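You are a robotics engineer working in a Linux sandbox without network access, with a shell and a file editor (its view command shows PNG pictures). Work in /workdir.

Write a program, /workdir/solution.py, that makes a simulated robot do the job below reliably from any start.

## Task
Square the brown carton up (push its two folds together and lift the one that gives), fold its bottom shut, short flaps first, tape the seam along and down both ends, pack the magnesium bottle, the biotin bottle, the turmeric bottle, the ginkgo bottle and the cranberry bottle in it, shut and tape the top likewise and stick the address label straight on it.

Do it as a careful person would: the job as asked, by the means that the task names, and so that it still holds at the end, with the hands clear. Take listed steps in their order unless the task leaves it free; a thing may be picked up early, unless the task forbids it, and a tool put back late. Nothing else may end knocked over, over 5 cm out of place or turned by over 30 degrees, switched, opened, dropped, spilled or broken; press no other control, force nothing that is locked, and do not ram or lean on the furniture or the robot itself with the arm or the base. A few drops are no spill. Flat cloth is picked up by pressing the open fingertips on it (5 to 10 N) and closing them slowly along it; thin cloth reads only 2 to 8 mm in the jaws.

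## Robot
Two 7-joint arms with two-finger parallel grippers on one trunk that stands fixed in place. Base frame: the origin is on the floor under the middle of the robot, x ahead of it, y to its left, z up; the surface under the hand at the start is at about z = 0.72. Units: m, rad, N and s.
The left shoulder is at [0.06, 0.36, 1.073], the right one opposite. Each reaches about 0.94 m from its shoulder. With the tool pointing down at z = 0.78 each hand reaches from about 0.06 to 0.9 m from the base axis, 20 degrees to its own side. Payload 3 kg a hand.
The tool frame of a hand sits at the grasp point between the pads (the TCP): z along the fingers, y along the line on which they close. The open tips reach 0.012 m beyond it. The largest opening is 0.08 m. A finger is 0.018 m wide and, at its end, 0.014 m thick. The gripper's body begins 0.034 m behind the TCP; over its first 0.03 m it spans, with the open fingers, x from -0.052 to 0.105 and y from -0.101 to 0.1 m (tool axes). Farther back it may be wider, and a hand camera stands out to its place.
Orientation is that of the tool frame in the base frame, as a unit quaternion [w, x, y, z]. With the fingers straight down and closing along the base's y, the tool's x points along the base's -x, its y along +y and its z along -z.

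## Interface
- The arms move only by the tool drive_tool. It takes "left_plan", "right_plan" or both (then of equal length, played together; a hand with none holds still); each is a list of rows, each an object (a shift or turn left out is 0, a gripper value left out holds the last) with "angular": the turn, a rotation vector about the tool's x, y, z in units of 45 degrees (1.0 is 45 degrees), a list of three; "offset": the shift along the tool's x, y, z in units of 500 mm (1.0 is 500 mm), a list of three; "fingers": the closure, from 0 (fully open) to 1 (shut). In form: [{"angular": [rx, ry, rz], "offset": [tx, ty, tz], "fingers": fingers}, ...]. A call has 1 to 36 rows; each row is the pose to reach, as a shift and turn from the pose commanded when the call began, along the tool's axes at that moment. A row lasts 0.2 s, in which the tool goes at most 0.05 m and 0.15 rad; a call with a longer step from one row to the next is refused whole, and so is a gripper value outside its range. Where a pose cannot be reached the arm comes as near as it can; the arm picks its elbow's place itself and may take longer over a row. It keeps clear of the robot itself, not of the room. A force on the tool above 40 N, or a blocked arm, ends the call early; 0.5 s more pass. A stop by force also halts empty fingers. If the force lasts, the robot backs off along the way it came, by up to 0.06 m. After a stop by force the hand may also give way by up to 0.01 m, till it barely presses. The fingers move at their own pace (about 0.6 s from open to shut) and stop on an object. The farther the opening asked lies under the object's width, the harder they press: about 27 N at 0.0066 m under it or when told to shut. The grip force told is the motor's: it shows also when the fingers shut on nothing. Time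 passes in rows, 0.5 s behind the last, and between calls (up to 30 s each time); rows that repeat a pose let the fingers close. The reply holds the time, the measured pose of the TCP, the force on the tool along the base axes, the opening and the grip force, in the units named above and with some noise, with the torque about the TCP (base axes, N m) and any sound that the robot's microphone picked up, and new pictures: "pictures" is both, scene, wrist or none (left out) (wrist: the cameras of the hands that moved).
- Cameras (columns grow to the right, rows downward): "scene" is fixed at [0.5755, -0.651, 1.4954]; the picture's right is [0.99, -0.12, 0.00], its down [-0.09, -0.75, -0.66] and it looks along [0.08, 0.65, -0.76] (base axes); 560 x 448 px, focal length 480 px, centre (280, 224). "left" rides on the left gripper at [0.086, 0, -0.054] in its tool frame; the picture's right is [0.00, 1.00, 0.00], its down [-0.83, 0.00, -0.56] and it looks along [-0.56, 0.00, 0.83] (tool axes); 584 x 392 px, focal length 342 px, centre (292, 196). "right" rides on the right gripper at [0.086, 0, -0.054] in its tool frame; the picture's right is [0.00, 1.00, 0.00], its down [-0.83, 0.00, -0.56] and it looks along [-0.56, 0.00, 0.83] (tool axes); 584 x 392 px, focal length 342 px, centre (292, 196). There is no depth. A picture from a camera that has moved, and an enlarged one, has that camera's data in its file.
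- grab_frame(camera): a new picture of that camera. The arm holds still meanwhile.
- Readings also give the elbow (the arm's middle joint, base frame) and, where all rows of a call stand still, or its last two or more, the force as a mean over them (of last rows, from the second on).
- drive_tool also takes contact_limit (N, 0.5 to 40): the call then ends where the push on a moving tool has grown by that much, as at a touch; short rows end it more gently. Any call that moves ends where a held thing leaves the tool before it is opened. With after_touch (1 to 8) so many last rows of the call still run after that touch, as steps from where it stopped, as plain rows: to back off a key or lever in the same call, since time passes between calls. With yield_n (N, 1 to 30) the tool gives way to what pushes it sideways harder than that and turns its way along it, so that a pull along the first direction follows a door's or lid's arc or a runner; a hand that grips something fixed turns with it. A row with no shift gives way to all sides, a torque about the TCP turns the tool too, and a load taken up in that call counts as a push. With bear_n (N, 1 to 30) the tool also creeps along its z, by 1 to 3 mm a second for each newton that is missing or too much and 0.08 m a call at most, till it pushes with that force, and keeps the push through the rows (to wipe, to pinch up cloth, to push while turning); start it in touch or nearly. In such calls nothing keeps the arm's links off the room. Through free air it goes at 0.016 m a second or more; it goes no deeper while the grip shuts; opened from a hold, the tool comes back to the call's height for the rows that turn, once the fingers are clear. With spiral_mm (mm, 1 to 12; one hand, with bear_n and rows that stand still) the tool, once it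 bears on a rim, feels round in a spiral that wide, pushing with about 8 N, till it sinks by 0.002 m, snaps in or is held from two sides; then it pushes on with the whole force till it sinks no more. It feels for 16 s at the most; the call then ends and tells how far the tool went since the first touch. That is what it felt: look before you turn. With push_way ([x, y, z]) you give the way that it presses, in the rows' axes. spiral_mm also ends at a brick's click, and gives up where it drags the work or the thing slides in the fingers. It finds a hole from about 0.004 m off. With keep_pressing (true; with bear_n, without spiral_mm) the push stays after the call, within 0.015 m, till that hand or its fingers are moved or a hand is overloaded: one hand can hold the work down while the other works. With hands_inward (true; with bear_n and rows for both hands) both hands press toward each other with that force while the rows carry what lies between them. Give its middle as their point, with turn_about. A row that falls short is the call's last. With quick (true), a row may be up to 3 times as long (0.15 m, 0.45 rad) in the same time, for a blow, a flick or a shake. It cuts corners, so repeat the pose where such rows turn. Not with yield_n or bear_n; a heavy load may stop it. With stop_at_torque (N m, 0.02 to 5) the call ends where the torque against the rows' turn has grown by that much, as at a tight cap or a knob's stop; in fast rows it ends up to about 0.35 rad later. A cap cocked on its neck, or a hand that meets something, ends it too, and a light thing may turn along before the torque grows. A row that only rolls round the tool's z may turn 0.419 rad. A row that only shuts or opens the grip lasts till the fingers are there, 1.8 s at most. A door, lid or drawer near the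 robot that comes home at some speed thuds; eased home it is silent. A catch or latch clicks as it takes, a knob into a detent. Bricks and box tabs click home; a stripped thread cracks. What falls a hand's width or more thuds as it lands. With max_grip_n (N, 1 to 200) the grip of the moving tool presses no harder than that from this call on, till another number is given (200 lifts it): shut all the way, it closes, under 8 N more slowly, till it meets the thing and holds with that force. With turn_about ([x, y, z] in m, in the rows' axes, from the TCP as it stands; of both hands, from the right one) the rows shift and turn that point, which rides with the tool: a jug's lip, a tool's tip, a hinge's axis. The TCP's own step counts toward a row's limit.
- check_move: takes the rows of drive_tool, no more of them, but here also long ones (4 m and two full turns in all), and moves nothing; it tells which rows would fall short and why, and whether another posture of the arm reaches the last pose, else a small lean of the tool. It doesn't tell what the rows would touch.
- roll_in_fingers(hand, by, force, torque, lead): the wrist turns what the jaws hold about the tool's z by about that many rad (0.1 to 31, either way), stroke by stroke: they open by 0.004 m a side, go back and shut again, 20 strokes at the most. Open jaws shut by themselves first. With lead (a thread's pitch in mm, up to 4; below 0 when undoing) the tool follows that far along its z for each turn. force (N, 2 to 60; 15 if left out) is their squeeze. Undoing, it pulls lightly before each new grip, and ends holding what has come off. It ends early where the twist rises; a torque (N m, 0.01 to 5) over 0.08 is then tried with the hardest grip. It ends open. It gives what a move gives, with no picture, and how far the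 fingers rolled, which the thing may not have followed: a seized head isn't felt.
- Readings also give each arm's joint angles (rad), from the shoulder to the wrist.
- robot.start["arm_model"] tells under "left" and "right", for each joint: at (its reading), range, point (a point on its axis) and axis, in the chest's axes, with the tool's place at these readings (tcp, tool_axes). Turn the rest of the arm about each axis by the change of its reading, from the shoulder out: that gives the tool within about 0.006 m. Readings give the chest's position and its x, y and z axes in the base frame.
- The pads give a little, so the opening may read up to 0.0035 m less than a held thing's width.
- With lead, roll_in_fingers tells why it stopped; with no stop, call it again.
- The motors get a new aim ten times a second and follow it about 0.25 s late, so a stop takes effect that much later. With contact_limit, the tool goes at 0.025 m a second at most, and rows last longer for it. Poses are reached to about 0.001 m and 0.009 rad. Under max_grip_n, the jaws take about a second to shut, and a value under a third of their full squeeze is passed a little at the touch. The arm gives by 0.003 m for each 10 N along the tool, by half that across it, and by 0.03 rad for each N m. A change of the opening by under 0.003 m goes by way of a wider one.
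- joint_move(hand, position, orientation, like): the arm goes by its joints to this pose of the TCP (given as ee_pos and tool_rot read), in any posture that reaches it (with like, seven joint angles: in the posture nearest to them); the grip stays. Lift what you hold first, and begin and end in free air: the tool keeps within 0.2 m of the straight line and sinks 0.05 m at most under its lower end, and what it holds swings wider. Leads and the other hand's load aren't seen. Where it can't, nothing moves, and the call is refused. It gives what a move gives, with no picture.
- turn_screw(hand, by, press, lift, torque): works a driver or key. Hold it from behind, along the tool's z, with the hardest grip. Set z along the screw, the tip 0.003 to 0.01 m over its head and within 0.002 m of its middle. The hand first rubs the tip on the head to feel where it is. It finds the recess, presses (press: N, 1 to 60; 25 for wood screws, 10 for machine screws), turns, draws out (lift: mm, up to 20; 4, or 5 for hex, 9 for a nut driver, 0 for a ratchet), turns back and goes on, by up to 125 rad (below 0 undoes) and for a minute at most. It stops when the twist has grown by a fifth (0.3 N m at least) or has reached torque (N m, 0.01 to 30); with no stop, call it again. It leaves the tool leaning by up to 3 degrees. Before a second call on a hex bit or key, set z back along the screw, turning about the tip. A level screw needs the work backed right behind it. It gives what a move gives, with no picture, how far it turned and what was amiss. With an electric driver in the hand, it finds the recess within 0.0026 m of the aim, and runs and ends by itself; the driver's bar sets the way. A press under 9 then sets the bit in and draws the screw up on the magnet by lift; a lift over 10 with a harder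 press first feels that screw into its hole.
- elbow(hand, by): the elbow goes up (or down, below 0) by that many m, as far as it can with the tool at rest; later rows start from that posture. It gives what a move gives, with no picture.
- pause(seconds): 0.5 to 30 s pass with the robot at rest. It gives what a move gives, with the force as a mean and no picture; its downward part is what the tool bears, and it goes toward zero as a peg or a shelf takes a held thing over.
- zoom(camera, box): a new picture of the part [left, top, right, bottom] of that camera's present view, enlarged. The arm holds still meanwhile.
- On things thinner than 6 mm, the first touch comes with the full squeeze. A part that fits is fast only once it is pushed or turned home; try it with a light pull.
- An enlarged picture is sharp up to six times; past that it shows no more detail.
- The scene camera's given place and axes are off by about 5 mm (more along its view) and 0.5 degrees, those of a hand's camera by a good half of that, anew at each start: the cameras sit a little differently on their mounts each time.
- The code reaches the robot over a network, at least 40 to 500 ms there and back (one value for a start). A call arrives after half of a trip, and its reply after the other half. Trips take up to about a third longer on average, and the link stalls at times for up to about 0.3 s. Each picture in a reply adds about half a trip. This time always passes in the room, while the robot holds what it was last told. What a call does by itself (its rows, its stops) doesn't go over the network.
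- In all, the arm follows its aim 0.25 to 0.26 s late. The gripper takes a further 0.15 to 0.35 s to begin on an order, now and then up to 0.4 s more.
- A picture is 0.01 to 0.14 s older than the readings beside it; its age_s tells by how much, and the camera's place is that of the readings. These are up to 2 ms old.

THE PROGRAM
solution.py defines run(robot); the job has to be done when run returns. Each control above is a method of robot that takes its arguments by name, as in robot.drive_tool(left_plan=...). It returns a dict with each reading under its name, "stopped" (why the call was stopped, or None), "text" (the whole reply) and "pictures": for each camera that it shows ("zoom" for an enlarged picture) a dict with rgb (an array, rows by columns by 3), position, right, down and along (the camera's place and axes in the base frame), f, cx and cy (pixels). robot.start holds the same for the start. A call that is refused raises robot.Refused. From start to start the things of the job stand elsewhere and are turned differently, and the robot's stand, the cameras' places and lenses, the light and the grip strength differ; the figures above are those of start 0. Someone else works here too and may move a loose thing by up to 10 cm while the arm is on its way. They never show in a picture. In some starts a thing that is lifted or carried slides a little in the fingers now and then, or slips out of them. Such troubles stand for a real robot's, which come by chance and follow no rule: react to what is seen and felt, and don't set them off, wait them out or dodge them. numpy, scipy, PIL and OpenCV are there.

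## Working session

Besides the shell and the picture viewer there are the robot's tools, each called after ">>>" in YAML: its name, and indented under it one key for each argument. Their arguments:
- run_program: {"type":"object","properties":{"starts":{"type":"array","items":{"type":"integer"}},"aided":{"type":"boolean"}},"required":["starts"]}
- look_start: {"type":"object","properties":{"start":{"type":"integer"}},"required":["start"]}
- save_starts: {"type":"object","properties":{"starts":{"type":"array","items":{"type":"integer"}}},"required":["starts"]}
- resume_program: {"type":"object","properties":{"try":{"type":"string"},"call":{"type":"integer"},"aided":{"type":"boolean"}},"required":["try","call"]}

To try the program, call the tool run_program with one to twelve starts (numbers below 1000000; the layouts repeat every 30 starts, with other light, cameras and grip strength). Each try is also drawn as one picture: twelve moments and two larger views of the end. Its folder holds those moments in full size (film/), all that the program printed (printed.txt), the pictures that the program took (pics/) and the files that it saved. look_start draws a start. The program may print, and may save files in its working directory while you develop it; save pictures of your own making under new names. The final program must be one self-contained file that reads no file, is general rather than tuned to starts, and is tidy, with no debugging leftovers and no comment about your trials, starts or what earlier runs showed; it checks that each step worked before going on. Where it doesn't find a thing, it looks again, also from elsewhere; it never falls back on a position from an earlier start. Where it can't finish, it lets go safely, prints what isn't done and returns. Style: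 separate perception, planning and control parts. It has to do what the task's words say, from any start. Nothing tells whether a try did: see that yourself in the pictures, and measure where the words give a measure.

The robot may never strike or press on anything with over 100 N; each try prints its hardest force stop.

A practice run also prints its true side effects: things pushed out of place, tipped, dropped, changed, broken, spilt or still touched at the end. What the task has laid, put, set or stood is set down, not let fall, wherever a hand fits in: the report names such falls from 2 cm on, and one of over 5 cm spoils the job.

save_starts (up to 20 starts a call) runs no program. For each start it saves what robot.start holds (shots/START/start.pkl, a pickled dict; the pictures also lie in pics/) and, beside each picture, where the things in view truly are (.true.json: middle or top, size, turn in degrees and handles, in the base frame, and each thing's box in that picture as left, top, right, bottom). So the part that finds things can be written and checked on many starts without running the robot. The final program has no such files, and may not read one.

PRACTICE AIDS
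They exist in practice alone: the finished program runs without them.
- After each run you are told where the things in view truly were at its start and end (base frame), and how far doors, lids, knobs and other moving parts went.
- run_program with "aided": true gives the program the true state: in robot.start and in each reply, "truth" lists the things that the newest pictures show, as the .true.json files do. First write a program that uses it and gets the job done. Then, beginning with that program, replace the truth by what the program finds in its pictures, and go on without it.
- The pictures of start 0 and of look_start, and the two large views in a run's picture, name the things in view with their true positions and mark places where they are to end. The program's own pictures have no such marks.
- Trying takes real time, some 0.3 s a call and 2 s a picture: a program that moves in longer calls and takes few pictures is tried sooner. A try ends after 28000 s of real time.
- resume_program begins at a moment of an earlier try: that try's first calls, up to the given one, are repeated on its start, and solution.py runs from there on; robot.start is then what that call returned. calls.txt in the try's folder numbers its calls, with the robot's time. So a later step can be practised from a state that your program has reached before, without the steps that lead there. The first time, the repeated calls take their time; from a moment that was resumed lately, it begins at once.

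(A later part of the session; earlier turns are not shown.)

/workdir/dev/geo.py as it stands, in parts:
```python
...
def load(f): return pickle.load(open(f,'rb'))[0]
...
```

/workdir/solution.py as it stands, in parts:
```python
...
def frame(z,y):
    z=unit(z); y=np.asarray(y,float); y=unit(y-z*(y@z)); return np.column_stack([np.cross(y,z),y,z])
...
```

```bash
cd /workdir; for r in 018 020 026 030 033 037 041 042 ; do echo "#### $r"; cut -c1-170 runs/${r}_start18/log.txt | grep -v "^TEXT" | head -48; done
```

```text
#### 018
380.9/1
 bbf=0 btf=0 bw=178 fbf=0 ftf=0 lbf=0 ltf=0 lw=2 ([0.64, -0.101, 0.722], -91.0, 0)
380.6/6
 bbf=0 btf=0 bw=178 fbf=0 ftf=0 lbf=0 ltf=0 lw=2 ([0.64, -0.102, 0.722], -91.0, 0)
380.7/8
 bbf=0 btf=0 bw=178 fbf=0 ftf=0 lbf=0 ltf=0 lw=2 ([0.64, -0.101, 0.722], -91.0, 0)
380.1/9
 bbf=0 btf=0 bw=178 fbf=0 ftf=0 lbf=0 ltf=0 lw=2 ([0.639, -0.102, 0.725], -91.0, 2)
378.8/12
 bbf=0 btf=0 bw=172 fbf=0 ftf=0 lbf=0 ltf=0 lw=8 ([0.64, -0.102, 0.723], -91.0, 1)
377.8/14
 bbf=0 btf=0 bw=170 fbf=0 ftf=0 lbf=0 ltf=0 lw=10 ([0.64, -0.103, 0.722], -91.0, 0)
377.7/16
 bbf=0 btf=0 bw=170 fbf=0 ftf=0 lbf=0 ltf=0 lw=10 ([0.64, -0.103, 0.722], -91.0, 0)
377.5/20
 bbf=0 btf=0 bw=170 fbf=0 ftf=0 lbf=0 ltf=0 lw=10 ([0.64, -0.103, 0.722], -91.0, 0)
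yA 0.0015494921409181604
20 [-0.1 10.8  1.7] [ 1.1 -9.7  1.8]
 bbf=0 btf=0 bw=158 fbf=0 ftf=0 lbf=0 ltf=0 lw=22 ([0.64, -0.107, 0.722], -91.0, 0)
25 [-0.1  7.3  0.3] [ 0.3 -7.8  1.8]
 bbf=0 btf=0 bw=153 fbf=0 ftf=0 lbf=0 ltf=0 lw=27 ([0.639, -0.11, 0.722], -91.0, 0)
30 [ 0.8  6.8 -1.4] [ 0.4 -7.4  2.8]
 bbf=0 btf=0 bw=147 fbf=0 ftf=0 lbf=0 ltf=0 lw=33 ([0.639, -0.112, 0.723], -91.0, 0)
35 [-0.1  5.4 -1.7] [ 0.5 -5.5  1.5]
 bbf=0 btf=0 bw=142 fbf=0 ftf=0 lbf=0 ltf=0 lw=38 ([0.639, -0.115, 0.723], -91.0, 1)
40 [-0.5  5.5  0.4] [ 0.1 -4.7  2.3]
 bbf=0 btf=0 bw=136 fbf=0 ftf=0 lbf=0 ltf=0 lw=44 ([0.64, -0.117, 0.724], -91.0, 1)
45 [ 0.   3.6 -1.6] [-0.1 -3.   0.8]
 bbf=0 btf=0 bw=131 fbf=0 ftf=0 lbf=0 ltf=0 lw=49 ([0.639, -0.12, 0.725], -91.0, 2)
50 [-0.3  2.5 -0.4] [-0.6 -2.1  1.2]
 bbf=0 btf=0 bw=125 fbf=0 ftf=0 lbf=0 ltf=0 lw=55 ([0.639, -0.123, 0.725], -91.0, 2)
 bbf=0 btf=0 bw=161 lbf=0 ltf=0 lw=19 rtf=-0 ([0.637, -0.116, 0.722], -91.0, 0)
 left F [0.  0.2 0. ] T [-0.02, 0.01, -0.01] gap 0.0 34.5
 bbf=0 btf=0 bw=161 lbf=0 ltf=0 lw=19 rtf=-0 ([0.637, -0.116, 0.722], -91.0, 0)
#### 020
 bbf=0 btf=0 bw=54 fbf=-0 ftf=0 lbf=0 ltf=0 lw=126 None
top bbf=0 btf=0 bw=49 fbf=-0 ftf=0 lbf=0 ltf=0 lw=131 None
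[-0.9  1.1  0.6] [-1.  -0.9  0.4]
 rest bbf=0 btf=0 bw=105 fbf=-0 ftf=0 lbf=0 ltf=0 lw=75 None
top bbf=0 btf=0 bw=47 fbf=-0 ftf=0 lbf=0 ltf=0 lw=133 None
[-0.1 -0.2  0.4] [ 0.  -1.5  0. ]
 rest bbf=0 btf=0 bw=100 fbf=-0 ftf=0 lbf=0 ltf=0 lw=80 None
top bbf=0 btf=0 bw=45 fbf=-0 ftf=0 lbf=0 ltf=0 lw=135 None
[1.2 1.4 0.2] [-0.1 -1.3  0.7]
 rest bbf=0 btf=0 bw=96 fbf=-0 ftf=0 lbf=0 ltf=0 lw=84 None
top bbf=0 btf=0 bw=45 fbf=-0 ftf=0 lbf=0 ltf=0 lw=135 None
[1.  2.7 0.8] [-0.5 -5.5  7.1]
 rest bbf=0 btf=0 bw=93 fbf=-0 ftf=0 lbf=0 ltf=0 lw=87 None
 bbf=0 btf=0 bw=94 ftf=0 lbf=0 ltf=0 lw=86 rtf=-0 rw=86 None
up left t=95.6 [ 0.5242 -0.15    0.8418] err [ 0.2  0.  -1. ] 0.3 F [ 0.5 -0.6 -0.3] gap 0.0029 q [ 1.02  0.68 -0.07  1.84 -1.71  0.77  0.86]
 bbf=0 btf=0 bw=95 lbf=0 ltf=0 lw=85 rbf=-0 rtf=-0 rw=85 None
up left t=98.5 [ 0.5456 -0.1492  0.9306] err [-0.1  0.8 -0.5] 0.2 F [ 0.  -0.3  0.8] gap 0.0029 q [ 0.68  0.52  0.2   1.8  -0.88  0.64 -0.07]
 bbf=0 btf=0 bw=95 lbf=0 ltf=0 lw=85 rbf=-0 rtf=-0 rw=85 None
up left t=101.3 [ 0.6001 -0.1495  0.9632] err [0.1 0.5 0.2] 0.2 F [ 0.3 -0.3  0.4] gap 0.0029 q [ 0.46  0.77  0.43  1.27 -0.32  1.17 -0.66]
 bbf=0 btf=0 bw=95 lbf=0 ltf=0 lw=85 rbf=-0 rw=85 None
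 bbf=0 btf=0 bw=95 lbf=0 ltf=0 lw=85 rbf=-0 rw=85 None
 bbf=0 btf=0 bw=95 lbf=0 ltf=0 lw=85 rbf=-0 rw=85 None
#### 026
 left t=115.6 [0.7389 0.0144 0.9722] err [ 0.2  1.2 -0.9] 0.1 F [-0.9 -0.1  0.1] gap 0.0798 q [-0.07  0.76  0.45  1.59  1.44  0.94  0.34]
 right t=115.6 [ 0.738  -0.2548  0.9723] err [-0.7  1.4 -0.8] 0.3 F [ 0.9  0.1 -0.5] gap 0.08 q [-0.57  0.73  0.56  1.69  1.13  1.19  0.36]
 bbf=0 bw=95 fbf=-0 lbf=0 lw=85 rbf=-0 rtf=-0 rw=85 ([0.6, -0.115, 0.851], -90.0, 90)
short30 bbf=0 bw=95 fbf=-0 lbf=20 ltf=0 lw=85 rbf=17 rw=85 ([0.601, -0.112, 0.851], -91.0, 90)
     [0.4 6.6 1.1] [-0.3 -6.6  1.8] 0.0798
short60 bbf=-1 bw=94 fbf=-1 lbf=49 ltf=0 lw=86 rbf=47 rw=86 ([0.601, -0.112, 0.851], -91.0, 90)
     [-0.6  6.3  4.9] [ 1.3 -4.5  6.8] 0.0798
short93 bbf=-2 bw=93 fbf=-2 lbf=77 ltf=0 lw=87 rbf=78 rw=87 ([0.601, -0.114, 0.851], -91.0, 90)
     [0.6 3.4 7.5] [ 0.6 -3.3  9. ] 0.0797
close0.056 bbf=8 bw=92 fbf=-1 lbf=81 ltf=0 lw=88 rbf=80 rtf=-0 rw=88 ([0.601, -0.118, 0.851], -91.0, 90)
     [3.7 1.1 8.3] [-1.9 -1.6  8.7] 0.0566
close0.040 bbf=19 bw=91 fbf=-1 lbf=81 ltf=0 lw=89 rbf=84 rtf=-0 rw=89 ([0.596, -0.12, 0.851], -91.0, 90)
     [ 1.3  0.4 10.1] [ 0.3 -0.8  7.1] 0.0408
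close0.024 bbf=20 bw=91 fbf=-1 lbf=80 ltf=0 lw=89 rbf=84 rtf=-0 rw=89 ([0.581, -0.121, 0.851], -90.0, 90)
     [1.6 0.5 8.6] [ 2.3 -1.5  5.5] 0.025
roll bbf=5 btf=-0 bw=91 fbf=-1 lbf=57 ltf=0 lw=89 rbf=64 rtf=-0 rw=89 ([0.54, -0.125, 0.849], -90.0, 89)
     [-0.1 -0.4  1.2] [-1.3 -0.6  0.3] 0.0598
[0.0537 0.0737 0.0167]
long bbf=5 btf=0 bw=91 fbf=-1 lbf=77 ltf=0 lw=89 rbf=81 rtf=-0 rw=89 ([0.54, -0.125, 0.847], -90.0, 88)
     [0.8 1.1 5. ] [0.2 0.  2.7] 0.0599
free bbf=4 btf=0 bw=90 fbf=-1 lbf=49 ltf=0 lw=90 rbf=59 rtf=-0 rw=90 ([0.54, -0.126, 0.847], -90.0, 88)
     [0.2 0.1 0.2] [ 0.3 -0.5 -0.5] 0.0599
#### 030
press bbf=-2 bw=93 fbf=-2 lbf=90 ltf=0 lw=87 rbf=91 rw=87 ([0.601, -0.114, 0.851], -92.0, 90)
     [ 4.2  4.3 17.1] [-3.3 -2.7 20.7] 0.0787
closed bbf=64 bw=93 fbf=-1 lbf=91 ltf=0 lw=88 rbf=92 rw=88 ([0.596, -0.115, 0.851], -91.0, 90)
     [ 2.8  5.  21.3] [-1.9 -4.4 23.2] 0.0173
opened bbf=31 bw=93 fbf=-1 lbf=92 ltf=0 lw=87 rbf=92 rw=87 ([0.595, -0.115, 0.851], -91.0, 90)
     [ 1.9  4.3 18.6] [-1.9 -2.9 20.1] 0.0589
free bbf=28 bw=92 lbf=80 ltf=0 lw=88 rbf=88 rtf=-0 rw=88 ([0.596, -0.116, 0.851], -90.0, 90)
     [ 0.1 -0.3 -0.9] [ 0.  -0.7  0.5] 0.0598
 bbf=28 bw=92 lbf=80 ltf=0 lw=88 rbf=88 rtf=-0 rw=88 ([0.596, -0.116, 0.851], -90.0, 90)
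 bbf=28 btf=0 bw=92 fbf=-0 lbf=80 lw=88 rbf=88 rw=88 ([0.656, -0.042, 0.851], -179.0, 90)
long1 bbf=28 btf=0 bw=92 fbf=1 lbf=80 lw=88 rbf=88 rw=88 ([0.657, -0.038, 0.851], -180.0, 90)
     [0.3 0.3 0.1] [-0.2  0.7  0.4] 0.0702
long2 bbf=29 btf=0 bw=92 fbf=3 lbf=80 lw=88 rbf=88 rw=88 ([0.659, -0.038, 0.852], 180.0, 90)
     [-1.2 15.8  0. ] [ -3.8 -14.9  11.7] 0.0702
long3 bbf=28 btf=1 bw=92 fbf=5 lbf=81 lw=88 rbf=88 rw=88 ([0.661, -0.043, 0.852], 179.0, 90)
     [0.5 2.7 0.8] [ 0.4 -2.3  2.4] 0.0702
free bbf=29 btf=2 bw=92 fbf=8 lbf=81 lw=88 rbf=87 rw=88 ([0.662, -0.048, 0.851], 179.0, 90)
     [0.1 3.3 1.1] [-0.8 -3.5  3.8] 0.0702
#### 033
 bbf=28 bw=92 lbf=80 ltf=0 lw=88 rbf=88 rtf=-0 rw=88 ([0.596, -0.116, 0.851], -90.0, 90)
in bbf=28 bw=92 fbf=-1 lbf=80 lw=88 rbf=88 rw=88 ([0.673, -0.117, 0.901], -90.0) 90 L [0.4 0.3 0.3] R [-0.2  0.5  0.3]
press bbf=28 bw=92 fbf=-1 lbf=91 lw=88 rbf=90 rw=88 ([0.673, -0.117, 0.901], -90.0) 90 L [-0.3  0.  11.6] R [ 0.9  1.3 14.3]
closed bbf=47 bw=92 fbf=-1 lbf=91 lw=88 rbf=91 rw=88 ([0.672, -0.117, 0.901], -90.0) 90 L [ 1.3 -0.2 11.6] R [ 1.1 -0.7 14.3]
closed bbf=81 bw=92 fbf=-1 lbf=95 lw=88 rbf=95 rw=88 ([0.67, -0.117, 0.901], -91.0) 90 L [1.7 0.7 7.5] R [-0.7  1.   9.9]
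closed bbf=90 bw=92 fbf=-1 lbf=90 lw=88 rbf=90 rw=88 ([0.672, -0.117, 0.901], -91.0) 90 L [ 1.2  1.4 18.3] R [ 0.1 -2.2 23.7]
free bbf=45 bw=92 fbf=-1 lbf=85 lw=88 rbf=88 rw=88 ([0.67, -0.117, 0.901], -91.0) 90 L [ 0.6 -0.2 -0.5] R [0.5 0.  0.4]
 bbf=44 btf=-0 bw=92 fbf=-0 lbf=84 lw=88 rbf=88 rw=88 ([0.654, -0.04, 0.851], -180.0, 90)
long1 bbf=44 bw=92 lbf=84 lw=88 rbf=88 rw=88 ([0.655, -0.116, 0.901], -180.0) 90 L [0.1 0.2 0.1] R [-0.7  0.7 -0.1]
long2 bbf=60 bw=92 fbf=3 lbf=86 lw=88 rbf=89 rw=88 ([0.655, -0.116, 0.901], -180.0) 90 L [0.3 1.7 1.9] R [-0.4 -1.   2.1]
long3 bbf=76 bw=93 fbf=3 lbf=88 lw=87 rbf=89 rw=87 ([0.655, -0.116, 0.901], -180.0) 90 L [0.2 1.3 0.6] R [-0.2 -1.2  3.3]
long4 bbf=90 bw=93 fbf=1 lbf=90 lw=87 rbf=90 rw=87 ([0.655, -0.116, 0.901], -180.0) 90 L [0.1 0.2 0. ] R [-1.8 -0.8  7.6]
long5 bbf=90 btf=4 bw=93 fbf=21 lbf=90 lw=87 rbf=90 rw=87 ([0.656, -0.121, 0.901], -180.0) 90 L [-0.9  5.9 -0.2] R [-0.5 -5.1  9.6]
long6 bbf=90 btf=5 bw=93 fbf=47 lbf=90 lw=87 rbf=90 rw=87 ([0.656, -0.123, 0.901], -180.0) 90 L [0.5 2.7 7.8] R [-0.6 -2.2  7.5]
long7 bbf=90 btf=4 bw=93 fbf=72 lbf=90 lw=87 rbf=90 rw=87 ([0.656, -0.121, 0.901], -180.0) 90 L [ 1.1 -0.4  7.2] R [0.3 0.9 7.4]
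long8 bbf=90 btf=4 bw=93 fbf=89 lbf=90 lw=87 rbf=90 rw=87 ([0.656, -0.121, 0.901], -180.0) 90 L [ 0.8 -1.3  6.1] R [1.3 1.3 5.7]
free bbf=52 btf=2 bw=92 fbf=44 lbf=88 lw=88 rbf=89 rw=88 ([0.655, -0.12, 0.901], -180.0) 90 L [ 0.9 -0.1 -0.3] R [-0.4  0.2  0.8]
 left t=199.9 [ 0.634  -0.1203  0.9821] err [-0.2 -0.3  0.1] 0.3 F [ 0.2 -1.   1.2] gap 0.0802 q [ 0.17  0.66  0.72  1.66 -1.36  0.83  1.61]
z0.040 bbf=52 btf=2 bw=92 fbf=44 lbf=88 lw=88 rbf=89 rw=88 ([0.655, -0.12, 0.901], -180.0) 90 L [-0.2  0.3 -0.5] R [0.8 0.1 0.2]
z0.025 bbf=59 btf=2 bw=92 fbf=54 lbf=89 lw=88 rbf=89 rw=88 ([0.655, -0.123, 0.901], -179.0) 90 L [-0.7  0.6  2.1] R [-1.   0.6 -0.4]
z0.012 bbf=72 btf=4 bw=92 fbf=66 lbf=89 lw=88 rbf=89 rw=88 ([0.655, -0.125, 0.901], -179.0) 90 L [0.7 2.2 7.4] R [-0.3 -0.5 -0.4]
z0.003 bbf=80 btf=3 bw=92 fbf=78 lbf=89 lw=88 rbf=90 rw=88 ([0.655, -0.124, 0.901], -179.0) 90 L [-0.4  0.5 10.5] R [-0.7  0.7  0.2]
z-0.002 bbf=86 btf=2 bw=92 fbf=85 lbf=90 lw=88 rbf=90 rw=88 ([0.655, -0.123, 0.901], -179.0) 90 L [ 1.8 -0.4 12.4] R [-0.3  0.5  0.5]
z-0.005 bbf=89 btf=2 bw=92 fbf=89 lbf=90 lw=88 rbf=90 rw=88 ([0.655, -0.123, 0.901], -179.0) 90 L [-1.1  1.2 13.5] R [ 0.1 -0.3  0.2]
#### 037
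s bbf=52 btf=2 bw=92 fbf=44 lbf=88 lw=88 rbf=89 rw=88 ([0.655, -0.12, 0.901], -180.0) 90 L [-0.3 -0.2 -0.5] R [ 0.1  0.6 -0.3]
 left t=199.9 [ 0.6197 -0.1213  0.9806] err [ 0.3 -1.3 -0.8] 0.2 F [-0.5 -0.4 -1.2] gap 0.0799 q [ 0.64  0.56  0.13  1.6  -0.43  0.78  1.01]
held bbf=87 bw=92 fbf=87 lbf=90 lw=88 rbf=90 rw=88 ([0.654, -0.123, 0.901], -179.0) 90 L [-0.4  0.2 12.7] R [ 0.2 -0.2 -1. ]
hold bbf=88 bw=92 fbf=89 lbf=90 lw=88 rbf=90 rw=88 ([0.654, -0.123, 0.901], -179.0) 90 L [-0.1 -0.4 12.8] R [ 0.  -0.5 -0.2]
 right t=207.3 [ 0.6598 -0.4196  1.0002] err [0. 0. 0.] 0.0 F [-0.1  0.5  0.7] gap 0.0699 q [ 0.2   0.25 -0.32  1.95  0.09  0.96 -0.34]
up right t=221.8 [ 0.7912 -0.2812  1.1704] err [ 1.2 -1.2  0.4] 0.2 F [-0.5 -0.1 -3.7] gap 0.0219 q [-0.17  0.73 -0.04  1.19  1.53  1.77  1.22]
s bbf=90 bw=92 fbf=90 lbf=90 lw=88 rbf=90 rw=88 ([0.655, -0.123, 0.901], -179.0) 90 L [-0.2 -0.8 12.9] R [-0.5 -0.1 -3.7]
pre right t=224.3 [ 0.823  -0.1238  1.0429] err [-1.  -0.8 -0.6] 0.3 F [ 0.5 -0.1 -4. ] gap 0.0219 q [0.03 0.96 0.02 1.08 1.57 1.52 1.1 ]
free right F [-1.2 -0.3 -4.1] T [-0.06, 0.07, -0.03] gap 0.0219 45.2
touch right F [ 1.7  0.  -3.9] T [-0.09, -0.19, -0.02] gap 0.0219 45.0
roller [ 0.77115525 -0.12090157  0.85946928]
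touch bbf=90 bw=92 fbf=90 lbf=90 lw=88 rbf=90 rw=88 ([0.654, -0.123, 0.901], -179.0) 90 L [-0.2  0.  12.9] R [ 1.7  0.  -3.9]
#### 041
 right t=313.8 [ 0.7368 -0.4544  0.7626] err [-0.8 -1.8 -1.4] 0.5 F [-0.5 -0.8 -4.3] gap 0.0219 q [-0.04  0.86 -0.11  1.62  0.12  0.68 -0.38]
down right F [-0.5  0.6 -3.2] T [-0.16, 0.05, -0.02] gap 0.0219 44.9
 bbf=90 bw=92 fbf=90 ftf=2 lbf=90 rbf=90 rtf=-0 rw=88 ([0.655, -0.04, 0.851], -176.0, 90)
None
sq0.004 bbf=90 bw=92 fbf=90 ftf=2 lbf=90 rbf=90 rw=88 ([0.66, -0.117, 0.901], -176.0) 90 L [-0.8  0.3  0.1] R [0.4 0.5 0.3]
sq0.000 bbf=90 bw=92 fbf=90 ftf=1 lbf=90 rbf=90 rw=88 ([0.66, -0.117, 0.901], -176.0) 90 L [0.2 0.8 0. ] R [1.1 0.  1.4]
sq-0.002 bbf=90 bw=92 fbf=90 ftf=1 lbf=90 rbf=90 rw=88 ([0.661, -0.118, 0.901], -176.0) 90 L [-0.8  4.6 -0.4] R [ 0.9 -4.4  0.8]
sq-0.004 bbf=90 bw=92 fbf=90 lbf=90 rbf=90 rw=88 ([0.661, -0.118, 0.901], -176.0) 90 L [-1.9  7.2  0.8] R [ 0.2 -6.8  1.1]
sq-0.005 bbf=90 bw=92 fbf=90 lbf=90 rbf=90 rw=88 ([0.661, -0.118, 0.901], -177.0) 90 L [-2.4  8.8  2.3] R [  1.7 -10.4   0.8]
roll bbf=90 bw=92 fbf=90 lbf=90 rbf=90 rw=88 ([0.662, -0.118, 0.91], -177.0) 90 L [-0.9 10.1 -0.8] R [ 0.3 -9.6  0.9]
{'name': 'brown carton', 'centre': [0.657, -0.041, 0.86], 'size': [0.21, 0.111, 0.004], 'yaw': -177.0, 'tilt': 90, 'foot_top_z': [0.804, 0.916]}
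roll bbf=90 bw=92 fbf=90 lbf=90 rbf=90 rw=88 ([0.719, -0.149, 0.934], -178.0) 90 L [ 0.4  8.1 -0.2] R [ 0.4 -8.5 -1.5]
{'name': 'brown carton', 'centre': [0.681, -0.074, 0.899], 'size': [0.21, 0.111, 0.004], 'yaw': -178.0, 'tilt': 90, 'foot_top_z': [0.785, 1.013]}
roll bbf=90 bw=92 fbf=90 lbf=90 lw=88 rbf=90 rw=88 None 90 L [ 0.8  6.9 -0.2] R [-0.5 -8.4  0.8]
{'name': 'brown carton', 'centre': [0.694, -0.104, 0.839], 'size': [0.21, 0.111, 0.004], 'yaw': 46.0, 'tilt': 90, 'foot_top_z': [0.734, 0.944]}
set bbf=90 bw=92 fbf=90 lw=88 rbf=90 rw=88 None 90 L [0.4 8.4 1.9] R [ -1.6 -10.5   3.4]
off bbf=90 bw=92 fbf=90 lw=88 rbf=90 rw=88 None 92 L [-0.9 -0.1  0.5] R [ 0.6 -0.2  1.4]
 bbf=90 btf=0 bw=92 fbf=90 ftf=1 ltf=0 rbf=90 rtf=-0 rw=88 ([0.694, -0.108, 0.829], -90.0, 92)
brown carton [0.694, -0.108, 0.829] None
brown carton right top flap [0.604, -0.189, 0.935] -0.0
brown carton front top flap [0.6, -0.108, 0.829] 0.6
brown carton right wall [0.693, -0.189, 0.935] 87.7
brown carton back top flap [0.6, -0.261, 0.828] 0.5
brown carton right bottom flap [0.745, -0.189, 0.897] 89.9
brown carton back wall [0.693, -0.262, 0.828] 92.3
brown carton front bottom flap [0.749, -0.146, 0.827] 90.2
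brown carton left top flap [0.604, -0.181, 0.722] 0.0
brown carton back bottom flap [0.749, -0.224, 0.83] 90.0
#### 042
pinch left F [ 0.2  1.  -0.7] T [0.15, 0.0, 0.05] gap 0.0031 45.0
up bw=92 fbf=90 ftf=-1 lbf=90 lw=88 rw=88 None 90 L [-0.4  0.  -1.8] R [ 0.3 -0.1  0.8]
{'name': 'brown carton', 'centre': [0.711, -0.089, 0.838], 'size': [0.21, 0.111, 0.004], 'yaw': 1.0, 'tilt': 90, 'foot_top_z': [0.724, 0.951]}
up bw=92 fbf=90 lw=88 rw=88 ([0.68, -0.146, 0.728], 0.0) 90 L [-0.4 -0.8 -0.1] R [-0.5  0.9  0.4]
{'name': 'brown carton', 'centre': [0.68, -0.07, 0.778], 'size': [0.21, 0.111, 0.004], 'yaw': 0.0, 'tilt': 90, 'foot_top_z': [0.722, 0.834]}
turned bw=92 fbf=90 lw=88 rw=88 ([0.65, -0.122, 0.728], 90.0) 90 L [-0.7  0.4  1.8] R [-0.4  0.7 -0.1]
 left t=373.5 [ 0.5732 -0.1214  0.8962] err [ 0.  -1.4  0.2] 0.5 F [-0.7  0.4  1.8] gap 0.0033 q [ 0.31  0.75  0.56  1.54 -0.45  0.98 -0.58]
out10 bw=92 fbf=90 ftf=-4 lw=88 rw=88 ([0.66, -0.121, 0.736], 90.0) 84 L [-0.6  0.4  0. ] R [-0.3  0.4 -0.8]
[-0.04, 0.1, 0.0]
out20 bw=92 fbf=90 ftf=-4 lw=88 rw=88 ([0.676, -0.121, 0.753], 90.0) 74 L [-0.2  0.7  0.5] R [0.  0.4 0.1]
[0.01, 0.12, 0.01]
out30 bw=92 fbf=90 ftf=-4 lw=88 rw=88 ([0.689, -0.121, 0.773], 90.0) 64 L [ 0.1  0.1 -0.5] R [0.1 1.  1.4]
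[-0.03, 0.13, -0.04]
out45 bw=92 fbf=90 ftf=-4 lw=88 rw=88 ([0.7, -0.12, 0.803], 90.0) 50 L [-0.4  0.4  0.4] R [-0.5 -0.1  0.6]
[0.0, 0.15, 0.01]
out60 bw=92 fbf=90 ftf=-4 lw=88 rw=88 ([0.704, -0.12, 0.836], 90.0) 35 L [-0.1 -0.5 -0.6] R [-1.   0.3  0.4]
[0.04, 0.12, -0.02]
out75 bw=92 fbf=90 ftf=-4 lw=88 rw=88 ([0.699, -0.12, 0.872], 90.0) 19 L [-0.2 -0.2  0.1] R [ 0.3 -1.2 -0.3]
[-0.02, 0.16, 0.0]
rel fbf=90 ftf=-1 lbf=90 lw=88 rbf=90 rw=88 ([0.713, -0.121, 0.732], 90.0) 87 L [0.3 0.4 0.4] R [ 0.2  0.9 -1.1]
```

```bash
cd /workdir; for r in 022 023 024 025 027 028 029 031 032 034 035 036 038 039 040 044 045; do echo "$r $(wc -l < runs/${r}_start18/calls.txt) $(grep -c . runs/${r}_start18/log.txt)"; done; cat runs/054_start18/calls.txt | awk '{printf "%s:%s ", $1, $2}' | fold -w 200 | head -30; sed -n '/^def main/,$p' runs/038_start18/solution.py | head -40
```

```text
022 82 0
023 97 14
024 106 55
025 100 13
027 76 25
028 81 27
029 96 26
031 110 30
032 88 9
034 120 8
035 138 25
036 145 4
038 148 42
039 155 20
040 153 21
044 216 11
045 10 7
1:2.3 2:4.5 3:6.9 4:8.4 5:8.7 6:12.4 7:14.1 8:15.7 9:16.7 10:17.7 11:18.0 12:19.2 13:20.1 14:21.1 15:22.1 16:23.0 17:24.0 18:25.0 19:25.9 20:27.9 21:29.3 22:30.7 23:32.0 24:33.4 25:34.8 26:36.1 27:36.
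4 28:39.6 29:41.8 30:42.0 31:53.0 32:56.6 33:58.4 34:59.8 35:60.0 36:64.5 37:66.4 38:70.0 39:73.0 40:76.8 41:79.8 42:83.5 43:86.5 44:90.3 45:92.7 46:92.9 47:95.6 48:95.8 49:98.5 50:98.7 51:101.3 52:10
1.6 53:103.2 54:104.6 55:104.9 56:107.4 57:110.5 58:113.5 59:115.6 60:115.9 61:118.1 62:119.7 63:121.8 64:122.2 65:123.9 66:127.8 67:130.9 68:133.7 69:133.9 70:134.4 71:136.6 72:139.0 73:141.0 74:142.
9 75:144.8 76:148.3 77:151.1 78:152.9 79:155.9 80:158.3 81:159.7 82:163.5 83:164.8 84:167.4 85:167.7 86:174.2 87:176.6 88:178.4 89:179.8 90:181.3 91:182.7 92:184.9 93:186.7 94:188.2 95:189.7 96:192.2 
97:193.4 98:195.0 99:199.9 100:202.9 101:204.7 102:207.3 103:209.7 104:210.9 105:212.3 106:220.3 107:221.8 108:224.3 109:226.1 110:226.4 111:229.4 112:231.2 113:232.2 114:234.6 115:235.8 116:236.9 117
:238.1 118:239.3 119:240.3 120:241.5 121:242.9 122:244.5 123:250.1 124:252.5 125:252.8 126:255.8 127:258.8 128:261.8 129:264.0 130:265.6 131:266.7 132:267.9 133:269.1 134:270.2 135:272.0 136:273.8 137
:275.6 138:277.4 139:279.2 140:281.0 141:282.7 142:284.5 143:286.1 144:287.6 145:289.0 146:290.2 147:291.4 148:292.6 149:295.9 150:298.7 151:300.2 152:302.4 153:305.1 154:306.4 155:306.7 156:313.8 157
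:315.4 158:317.2 159:318.4 160:321.3 161:321.6 162:325.3 163:327.9 164:330.1 165:331.7 166:332.7 167:333.7 168:334.7 169:335.7 170:336.6 171:339.8 172:343.0 173:343.3 174:344.9 175:347.7 176:349.7 177
:355.5 178:355.8 179:356.3 180:359.6 181:361.0 182:362.8 183:365.9 184:369.1 185:369.4 186:371.4 187:372.7 188:376.7 189:381.9 190:382.2 191:384.5 192:385.8 193:387.4 194:389.0 195:390.6 196:392.2 197
:393.8 198:395.1 199:396.5 200:397.7 201:398.9 202:400.1 203:401.3 204:405.1 205:406.5 206:410.0 207:410.3 208:410.7 209:412.8 210:414.1 211:416.0 212:417.8 213:419.9 214:421.6 215:425.0 216:426.9 217
:427.2 218:428.9 219:432.5 220:434.5 221:435.9 222:437.7 223:439.5 224:441.4 225:443.2 226:447.4 227:449.3 228:449.7 229:451.4 230:454.9 231:457.1 232:458.5 233:460.4 234:462.2 235:464.1 236:465.9 237
:469.3 238:471.1 239:471.4 240:473.0 241:476.2 242:478.6 243:480.0 244:482.1 245:483.8 246:485.8 247:487.5 248:494.9 249:496.3 250:496.6 251:498.6 252:505.9 253:508.5 254:509.9 255:511.9 256:513.7 257
:515.8 258:517.6 259:525.0 260:526.8 261:527.1 262:528.9 263:536.3 264:536.6 265:537.0 266:540.0 267:542.7 268:545.0 269:546.8 270:549.4 271:551.2 272:553.0 273:554.8 274:555.0 275:557.4 276:560.0 277
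:562.4 278:565.0 279:566.7 280:567.0 281:569.7 282:576.6 283:578.4 284:581.0 285:587.8 286:590.6 287:595.9 288:596.2 289:598.8 290:600.9 291:602.6 292:602.9 293:606.2 294:609.0 295:609.3 296:611.9 297
:613.8 298:615.7 299:623.9 300:625.0 301:627.7 302:629.5 303:631.9 304:633.7 305:635.8 306:636.8 307:637.7 308:638.7 309:639.9 310:641.1 311:642.2 312:643.4 313:644.4 314:645.4 315:646.3 316:647.3 317
:648.5 318:649.6 319:650.8 320:652.0 321:653.2 322:658.8 323:661.2 324:662.2 325:664.3 326:666.5 327:668.9 328:671.1 329:673.2 330:675.3 331:677.3 332:678.9 333:679.9 334:680.8 335:681.9 336:682.9 337
:683.9 338:684.8 339:686.0 340:687.2 341:688.3 342:689.5 343:690.7 344:697.5 345:697.7 346:699.4 347:706.4 348:708.2 349:709.6 350:712.7 351:713.1 352:716.4 353:717.6 354:717.9 355:719.8 356:723.7 357
:726.3 358:730.1 359:733.1 360:733.3 361:733.9 362:735.5 363:735.8 364:736.3 365:738.6 366:738.9 367:739.4 368:742.2 369:742.4 370:743.0 371:745.2 372:745.4 373:746.0 374:748.2 375:748.5 376:749.0 377
:749.5 378:752.6 379:755.6 380:755.9 381:757.5 382:757.8 383:759.8 384:760.1 385:761.9 386:762.1 387:763.8 388:764.0 389:765.8 390:766.1 391:767.9 392:768.2 393:770.4 394:770.7 395:772.3 396:772.6 def main(b):
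    y=-0.1225; c=A(0.654,-0.123,0.907)
    def say(tag):
        p,R=b.meas('right'); log(tag,'roller',(p+R@ROLLER).round(4),'F',b.force('right'),'T',b.last['right_ft_torque'],'L',b.force('left'))
    G=lambda x,z,gam=0: gunpose(A(x,y,z),-X,gam)
    xw=0.7605; zt=0.9087
    b.go(right=G(xw+0.008,0.86),step=0.003); say('press')
    b.go(right=G(xw+0.008,0.904),step=0.006); say('up')
    for a in (20,40,60,75,90):
        t=np.radians(a); b.go(right=G(xw-0.003+0.011*np.cos(t),0.904+(zt+0.010-0.904)*np.sin(t)),step=0.003); say('corner')
    for x in (0.745,0.725,0.705):
        b.go(right=G(x,zt+0.010),step=0.008); say('top')
    st(b,'top')
    p=b.cmd['left'][0]
    R=RL(90,22); tip=lambda z:(c+A(0,0.058,z)-R@A(-0.009,0,0.012),R,0.08)
    b.go(left=[(p+0.04*Z,),(p+A(-0.01,0.1,0.07),),(p+A(-0.01,0.14,0.07),RL(120,60)),tip(0.04),tip(0.008)]); st(b,'side'); b.rep('',['left'])
    p,R=b.cmd['left']
    b.play({'left':[(p,R,None)]*8},bear_n=14,push_way=list(R.T@-Z),keep_pressing=True); st(b,'hold')
    b.snap('left','l0')
    for x,gam,d in ((0.66,15,0.002),(0.62,35,0.003),(0.58,55,0.004),(0.548,68,0.004)):
        b.go(right=G(x,zt+0.012-d,gam),step=0.01,turn=0.06); say('top')
    xn=xw-0.2168
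    for a in (15,30,50,70,90):
        t=np.radians(a); b.go(right=G(xn+0.003-0.013*np.sin(t),0.904+(zt+0.008-0.904)*np.cos(t),70),step=0.003); say('corner')
    for z in (0.885,0.85):
        b.go(right=G(xn-0.010,z,70),step=0.006); say('down')
    st(b,'down'); b.snap('left','l1')
    for gam in (60,50,44,40,36,32):
        b.go(right=G(xn-0.010,0.85,gam),turn=0.05); say('tilt%d'%gam)
        if 'snap' in b.last['text']: break
    b.go(right=G(xn-0.05,0.85,60),step=0.01); say('off')
    b.go(right=G(xn-0.08,0.90,60),step=0.01); say('off')
    b.go(right=G(xn-0.08,1.0,40),step=0.02); say('off')
    b.go(left=(b.cmd['left'][0]+A(0,0.05,0.08),)); st(b,'free')
    b.go(right=(b.cmd['right'][0]+A(0.1,-0.25,0.0),))
    b.jmove('left',*campose(A(0.42,0.0,1.1),c)); b.snap('left','l2'); b.snap('scene','s1')
```

View /workdir/start0/pics/000_scene.png

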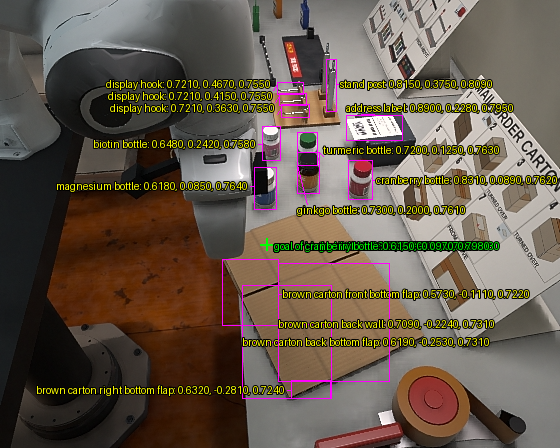

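```bash
mkdir -p /workdir/dev/src && cd /workdir/dev/src
cat > 00_base.py <<'EOF'
"""Set up a flat carton, tape its bottom, pack five bottles, tape its top and label it.

The parts: geometry, the things of the job, perception (pictures to places), planning (places to
paths of the hands), control (paths to calls of the robot) and the job, which runs and checks each step.
Lengths are in metres and angles in degrees; places are in the base frame unless said otherwise.
"""
from dataclasses import dataclass, replace
from typing import NamedTuple, Optional

import cv2
import numpy as np
from scipy.spatial.transform import Rotation

# ======================================================================================== geometry

X, Y, Z = np.eye(3)
HANDS = ("left", "right")
SIDE = {"left": 1, "right": -1}


def vec(*values):
    return np.array(values, float)


def unit(v):
    return np.asarray(v, float) / np.linalg.norm(v)


def cos(degrees):
    return np.cos(np.radians(degrees))


def sin(degrees):
    return np.sin(np.radians(degrees))


def wrap(degrees, period=360):
    """The same angle, brought as near to zero as its period allows."""
    return (degrees + period / 2) % period - period / 2


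def turn(axis, degrees):
    return Rotation.from_rotvec(unit(axis) * np.radians(degrees)).as_matrix()


def rotation_between(start, end):
    """The rotation vector (rad, in the axes of start) that leads from one orientation to another."""
    return Rotation.from_matrix(start.T @ end).as_rotvec()


def axes(z, x):
    """The orientation with this z axis and its x axis as near to x as can be."""
    z = unit(z)
    x = unit(x - z * (x @ z))
    return np.column_stack([x, np.cross(z, x), z])


class Pose(NamedTuple):
    """A frame; for a hand also the opening of its fingers (None leaves them as they are)."""
    p: np.ndarray
    R: np.ndarray
    gap: Optional[float] = None

    def moved(self, shift):
        return self._replace(p=self.p + shift)

    def opened(self, gap):
        return self._replace(gap=gap)

    def at_height(self, z):
        return self._replace(p=vec(self.p[0], self.p[1], z))

    def point(self, local):
        return self.p + np.asarray(local) @ self.R.T

    def local(self, point):
        return (np.asarray(point) - self.p) @ self.R

    def inverse(self):
        return Pose(-self.p @ self.R, self.R.T)

    def __matmul__(self, other):
        return Pose(self.point(other.p), self.R @ other.R, other.gap)


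def level(x, y, z, yaw):
    return Pose(vec(x, y, z), turn(Z, yaw))


def box(corner, a, b, c):
    """The eight corners of the box spanned by three edges."""
    return np.array([corner + i * a + j * b + k * c for i in (0, 1) for j in (0, 1) for k in (0, 1)])


def block(xs, ys, zs):
    return np.array([(x, y, z) for x in xs for y in ys for z in zs], float)


def drum(x, y, radius, low, high, sides=24):
    """The corners of an upright prism that stands for a cylinder."""
    angles = np.arange(sides) * 360 / sides
    return np.array([(x + radius * cos(a), y + radius * sin(a), z) for z in (low, high) for a in angles])


DOWN = axes(-Z, -X)

EOF
cat > 30_control.py <<'EOF'
# ========================================================================================= control


class Trouble(Exception):
    """A move did not go as planned; the step may be tried again."""


class Slipped(Trouble):
    """A held thing has left the fingers."""


class GiveUp(Exception):
    """The job cannot be finished."""


class Arms:
    """Drives the two arms along poses given in the base frame."""

    def __init__(self, robot):
        self.robot = robot
        self.reply = robot.start
        self.aim = {hand: self.pose(hand) for hand in HANDS}

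    def pose(self, hand):
        w, x, y, z = self.reply[hand + "_tool_rot"]
        return Pose(np.array(self.reply[hand + "_ee_pos"], float), Rotation.from_quat([x, y, z, w]).as_matrix())

    def gap(self, hand):
        return self.reply[hand + "_finger_gap"]

    def force(self, hand):
        return np.array(self.reply.get(hand + "_mean force", self.reply[hand + "_wrist_force"]), float)

    def heard(self, sound):
        return any("heard" in line and sound in line for line in self.reply["text"].splitlines())

    def move(self, step=0.04, swing=0.12, **arguments):
        """Lead one hand or both through their waypoints, in rows of at most step m and swing rad.

        Tells whether a touch that was asked for (contact_limit) ended the move.
        """
        ways = {hand: arguments.pop(hand) for hand in HANDS if hand in arguments}
        ways = {hand: [way] if isinstance(way, Pose) else list(way) for hand, way in ways.items()}
        rows = {hand: [] for hand in ways}
        here = dict(self.aim)
        for goals in zip(*ways.values()):
            legs = {hand: (here[hand], goal, rotation_between(here[hand].R, goal.R)) for hand, goal in zip(ways, goals)}
            count = max(max(np.linalg.norm(goal.p - start.p) / step, np.linalg.norm(spin) / swing)
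                        for start, goal, spin in legs.values())
            count = max(1, int(np.ceil(count - 1e-6)))
            for hand, (start, goal, spin) in legs.items():
                rows[hand] += [Pose(start.p + k * (goal.p - start.p),
                                    start.R @ Rotation.from_rotvec(k * spin).as_matrix(), goal.gap)
                               for k in np.arange(1, count + 1) / count]
                here[hand] = goal
        total = len(next(iter(rows.values())))
        return any(self._drive({hand: row[i:i + 36] for hand, row in rows.items()}, arguments)
                   for i in range(0, total, 36))

    def _drive(self, rows, options):
        plans = {hand + "_plan": [self._row(hand, pose) for pose in poses] for hand, poses in rows.items()}
        self.reply = self.robot.drive_tool(**plans, **options)
        stopped = self.reply["stopped"]
        short = [hand for hand in rows if hand + " hand out of reach" in self.reply["text"]]
        for hand, poses in rows.items():
            led_astray = stopped or hand in short or "bear_n" in options
            self.aim[hand] = self.pose(hand) if led_astray else poses[-1].opened(None)
        if stopped:
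            if "contact_limit" in options and "touch" in stopped:
                return True
            raise Trouble(stopped)
        for hand in short:
            if np.linalg.norm(self.aim[hand].p - rows[hand][-1].p) > 0.015:
                raise Trouble(f"the {hand} hand does not reach its goal")
        return False

    def _row(self, hand, pose):
        start = self.aim[hand]
        row = {"offset": (start.local(pose.p) / 0.5).tolist(),
               "angular": (rotation_between(start.R, pose.R) / (np.pi / 4)).tolist()}
        if pose.gap is not None:
            row["fingers"] = float(np.clip(1 - pose.gap / 0.08, 0, 1))
        return row

    def shift(self, hand, shift, **options):
        return self.move(**{hand: self.aim[hand].moved(shift)}, **options)

    def grip(self, hand, gap, **options):
        self.move(**{hand: self.aim[hand].opened(gap)}, **options)
        return self.gap(hand)

    def press(self, hand, force, rows=5):
        """Bear straight down with this force and keep doing so while the other hand works."""
        here = self.aim[hand]
        self.move(**{hand: [here] * rows}, bear_n=force, push_way=(-Z @ here.R).tolist(), keep_pressing=True)

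    def weigh(self, hand, seconds=0.6):
        self.reply = self.robot.pause(seconds=seconds)
        return self.force(hand)

    def repose(self, hand, pose, like):
        """Go to a pose in free air by the joints, ending in the posture nearest to like."""
        x, y, z, w = Rotation.from_matrix(pose.R).as_quat().tolist()
        try:
            self.reply = self.robot.joint_move(hand=hand, position=pose.p.tolist(), orientation=[w, x, y, z],
                                               like=list(like))
        except self.robot.Refused as refusal:
            raise Trouble(str(refusal)) from refusal
        self.aim[hand] = self.pose(hand)

    def picture(self, hand):
        return self.robot.grab_frame(camera=hand)["pictures"][hand]

EOF
cat > /workdir/dev/photo.py <<'EOF'
import pickle
from PIL import Image
def run(robot):
    a=Arms(robot); out={}
    def shot(name,h):
        r=robot.grab_frame(camera=h); pic=r['pictures'][h]
        out[name]=(pic,r.get('truth'),{k:tuple(a.pose(k)[:2]) for k in HANDS},{k:a.gap(k) for k in HANDS}); Image.fromarray(pic['rgb']).save(name+'.png')
    RV={h:turn(Z,-90*SIDE[h])@DOWN for h in HANDS}
    a.move(left=Pose(vec(0.52,0.10,1.08),DOWN,0.08),right=Pose(vec(0.50,-0.24,1.08),DOWN,0.08)); a.weigh('left')
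    shot('l1','left'); shot('r1','right')
    a.move(left=Pose(vec(0.70,0.10,1.07),RV['left']),right=Pose(vec(0.70,-0.40,1.07),RV['right'])); a.weigh('left')
    shot('l2','left'); shot('r2','right')
    a.move(left=Pose(vec(0.70,0.32,1.05),RV['left']),right=Pose(vec(0.63,-0.43,0.98),DOWN)); a.weigh('left')
    shot('l3','left'); shot('r3','right')
    a.move(left=Pose(vec(0.62,0.16,0.98),DOWN)); a.weigh('left'); shot('l4','left')
    a.move(left=Pose(vec(0.79,0.19,0.95),DOWN)); a.weigh('left'); shot('l5','left')
    pickle.dump(out,open('views.pkl','wb'))
EOF
cd /workdir; cat dev/src/00_base.py dev/src/30_control.py dev/photo.py > solution.py
python3 - <<'EOF'
import json,glob
seen={}
for f in sorted(glob.glob('/workdir/shots/*/pics/*.true.json')):
    for t in json.load(open(f))['things']:
        if 'carton' in t['name'] or 'gun' in t['name'] or 'label' in t['name']: seen.setdefault(t['name'],t)
for n,t in seen.items(): print(n,{k:v for k,v in t.items() if k not in('name','box')})
EOF
grep -h "TEXT" runs/0{37,47,50,26,35,36,38,39,40}_start18/log.txt | sed 's/[0-9.-]\+/N/g' | sort | uniq -c | sort -rn | head -12 | cut -c1-330
```

```text
brown carton {'centre': [0.662, -0.082, 0.722], 'size': [0.21, 0.111, 0.004], 'yaw': -72.0, 'tilt': 0, 'foot_top_z': [0.72, 0.723]}
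brown carton inside {'top': [0.615, -0.097, 0.798], 'size': [0.198, 0.138], 'yaw': -72.0}
address label {'centre': [0.89, 0.228, 0.795], 'size': [0.076, 0.114, 0.0], 'yaw': -87.0, 'tilt': 0, 'foot_top_z': [0.794, 0.796]}
brown carton back bottom flap {'centre': [0.619, -0.253, 0.731], 'handles': [[0.602, -0.295, 0.731]], 'moves': 'turns', 'axis': [0.31, -0.95, 0.0], 'pivot': [0.656, -0.242, 0.731], 'now': 0.0, 'shut_open': [90.0, 0.0]}
brown carton right bottom flap {'centre': [0.632, -0.281, 0.724], 'handles': [[0.597, -0.267, 0.724]], 'moves': 'turns', 'axis': [-0.31, 0.95, -0.03], 'pivot': [0.669, -0.269, 0.724], 'now': -0.0, 'shut_open': [90.0, 0.0]}
brown carton front bottom flap {'centre': [0.573, -0.111, 0.722], 'handles': [[0.534, -0.088, 0.722]], 'moves': 'turns', 'axis': [-0.31, 0.95, 0.0], 'pivot': [0.609, -0.099, 0.722], 'now': 0.0, 'shut_open': [90.0, 0.0]}
brown carton back wall {'centre': [0.709, -0.224, 0.731], 'moves': 'turns', 'axis': [-0.95, -0.31, 0.0], 'pivot': [0.741, -0.324, 0.729], 'now': 178.0, 'shut_open': [90.0, 0.0]}
brown carton right wall {'centre': [0.682, -0.216, 0.724], 'moves': 'turns', 'axis': [-0.99, 0.1, 0.0], 'pivot': [0.689, -0.141, 0.723], 'now': 2.0, 'shut_open': [90.0, 0.0]}
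brown carton back top flap {'centre': [0.778, -0.195, 0.731], 'handles': [[0.808, -0.198, 0.731]], 'moves': 'turns', 'axis': [0.1, 0.99, 0.0], 'pivot': [0.74, -0.191, 0.731], 'now': 0.0, 'shut_open': [90.0, 0.0]}
brown carton right top flap {'centre': [0.771, -0.225, 0.724], 'handles': [[0.801, -0.228, 0.724]], 'moves': 'turns', 'axis': [-0.1, -0.99, 0.03], 'pivot': [0.733, -0.221, 0.724], 'now': -0.0, 'shut_open': [90.0, 0.0]}
red tape gun {'centre': [0.726, -0.408, 0.749], 'size': [0.307, 0.125, 0.058], 'yaw': 11.0, 'tilt': 0, 'foot_top_z': [0.72, 0.778], 'handles': [[0.637, -0.444, 0.749]]}
brown carton left bottom flap {'centre': [0.583, -0.085, 0.728], 'handles': [[0.558, -0.113, 0.729]], 'moves': 'turns', 'axis': [0.16, -0.99, 0.03], 'pivot': [0.621, -0.079, 0.728], 'now': 0.0, 'shut_open': [90.0, 0.0]}
brown carton left wall {'centre': [0.672, -0.07, 0.728], 'moves': 'turns', 'axis': [-0.99, -0.16, 0.0], 'pivot': [0.684, -0.144, 0.729], 'now': 2.0, 'shut_open': [90.0, 0.0]}
brown carton front top flap {'centre': [0.794, -0.112, 0.722], 'handles': [[0.823, -0.117, 0.722]], 'moves': 'turns', 'axis': [-0.17, -0.99, 0.0], 'pivot': [0.756, -0.106, 0.722], 'now': 0.0, 'shut_open': [90.0, 0.0]}
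     27 TEXT ['heard: rip']
      5 TEXT ["stopped in row N (left hand): the force on the tool changed by as much as was asked; the commanded pose now lies on the row's line"]
      4 TEXT ['heard: snap']
      2 TEXT ['heard: snap, rip']
      2 TEXT ['heard: rip', "stopped in row N (right hand): the force on the tool changed by as much as was asked; the commanded pose now lies on the row's lin"]
      1 TEXT ['heard: rip, rip']
      1 TEXT ["stopped in row N (right hand): the force on the tool changed by as much as was asked; the commanded pose now lies on the row's lin"]
```

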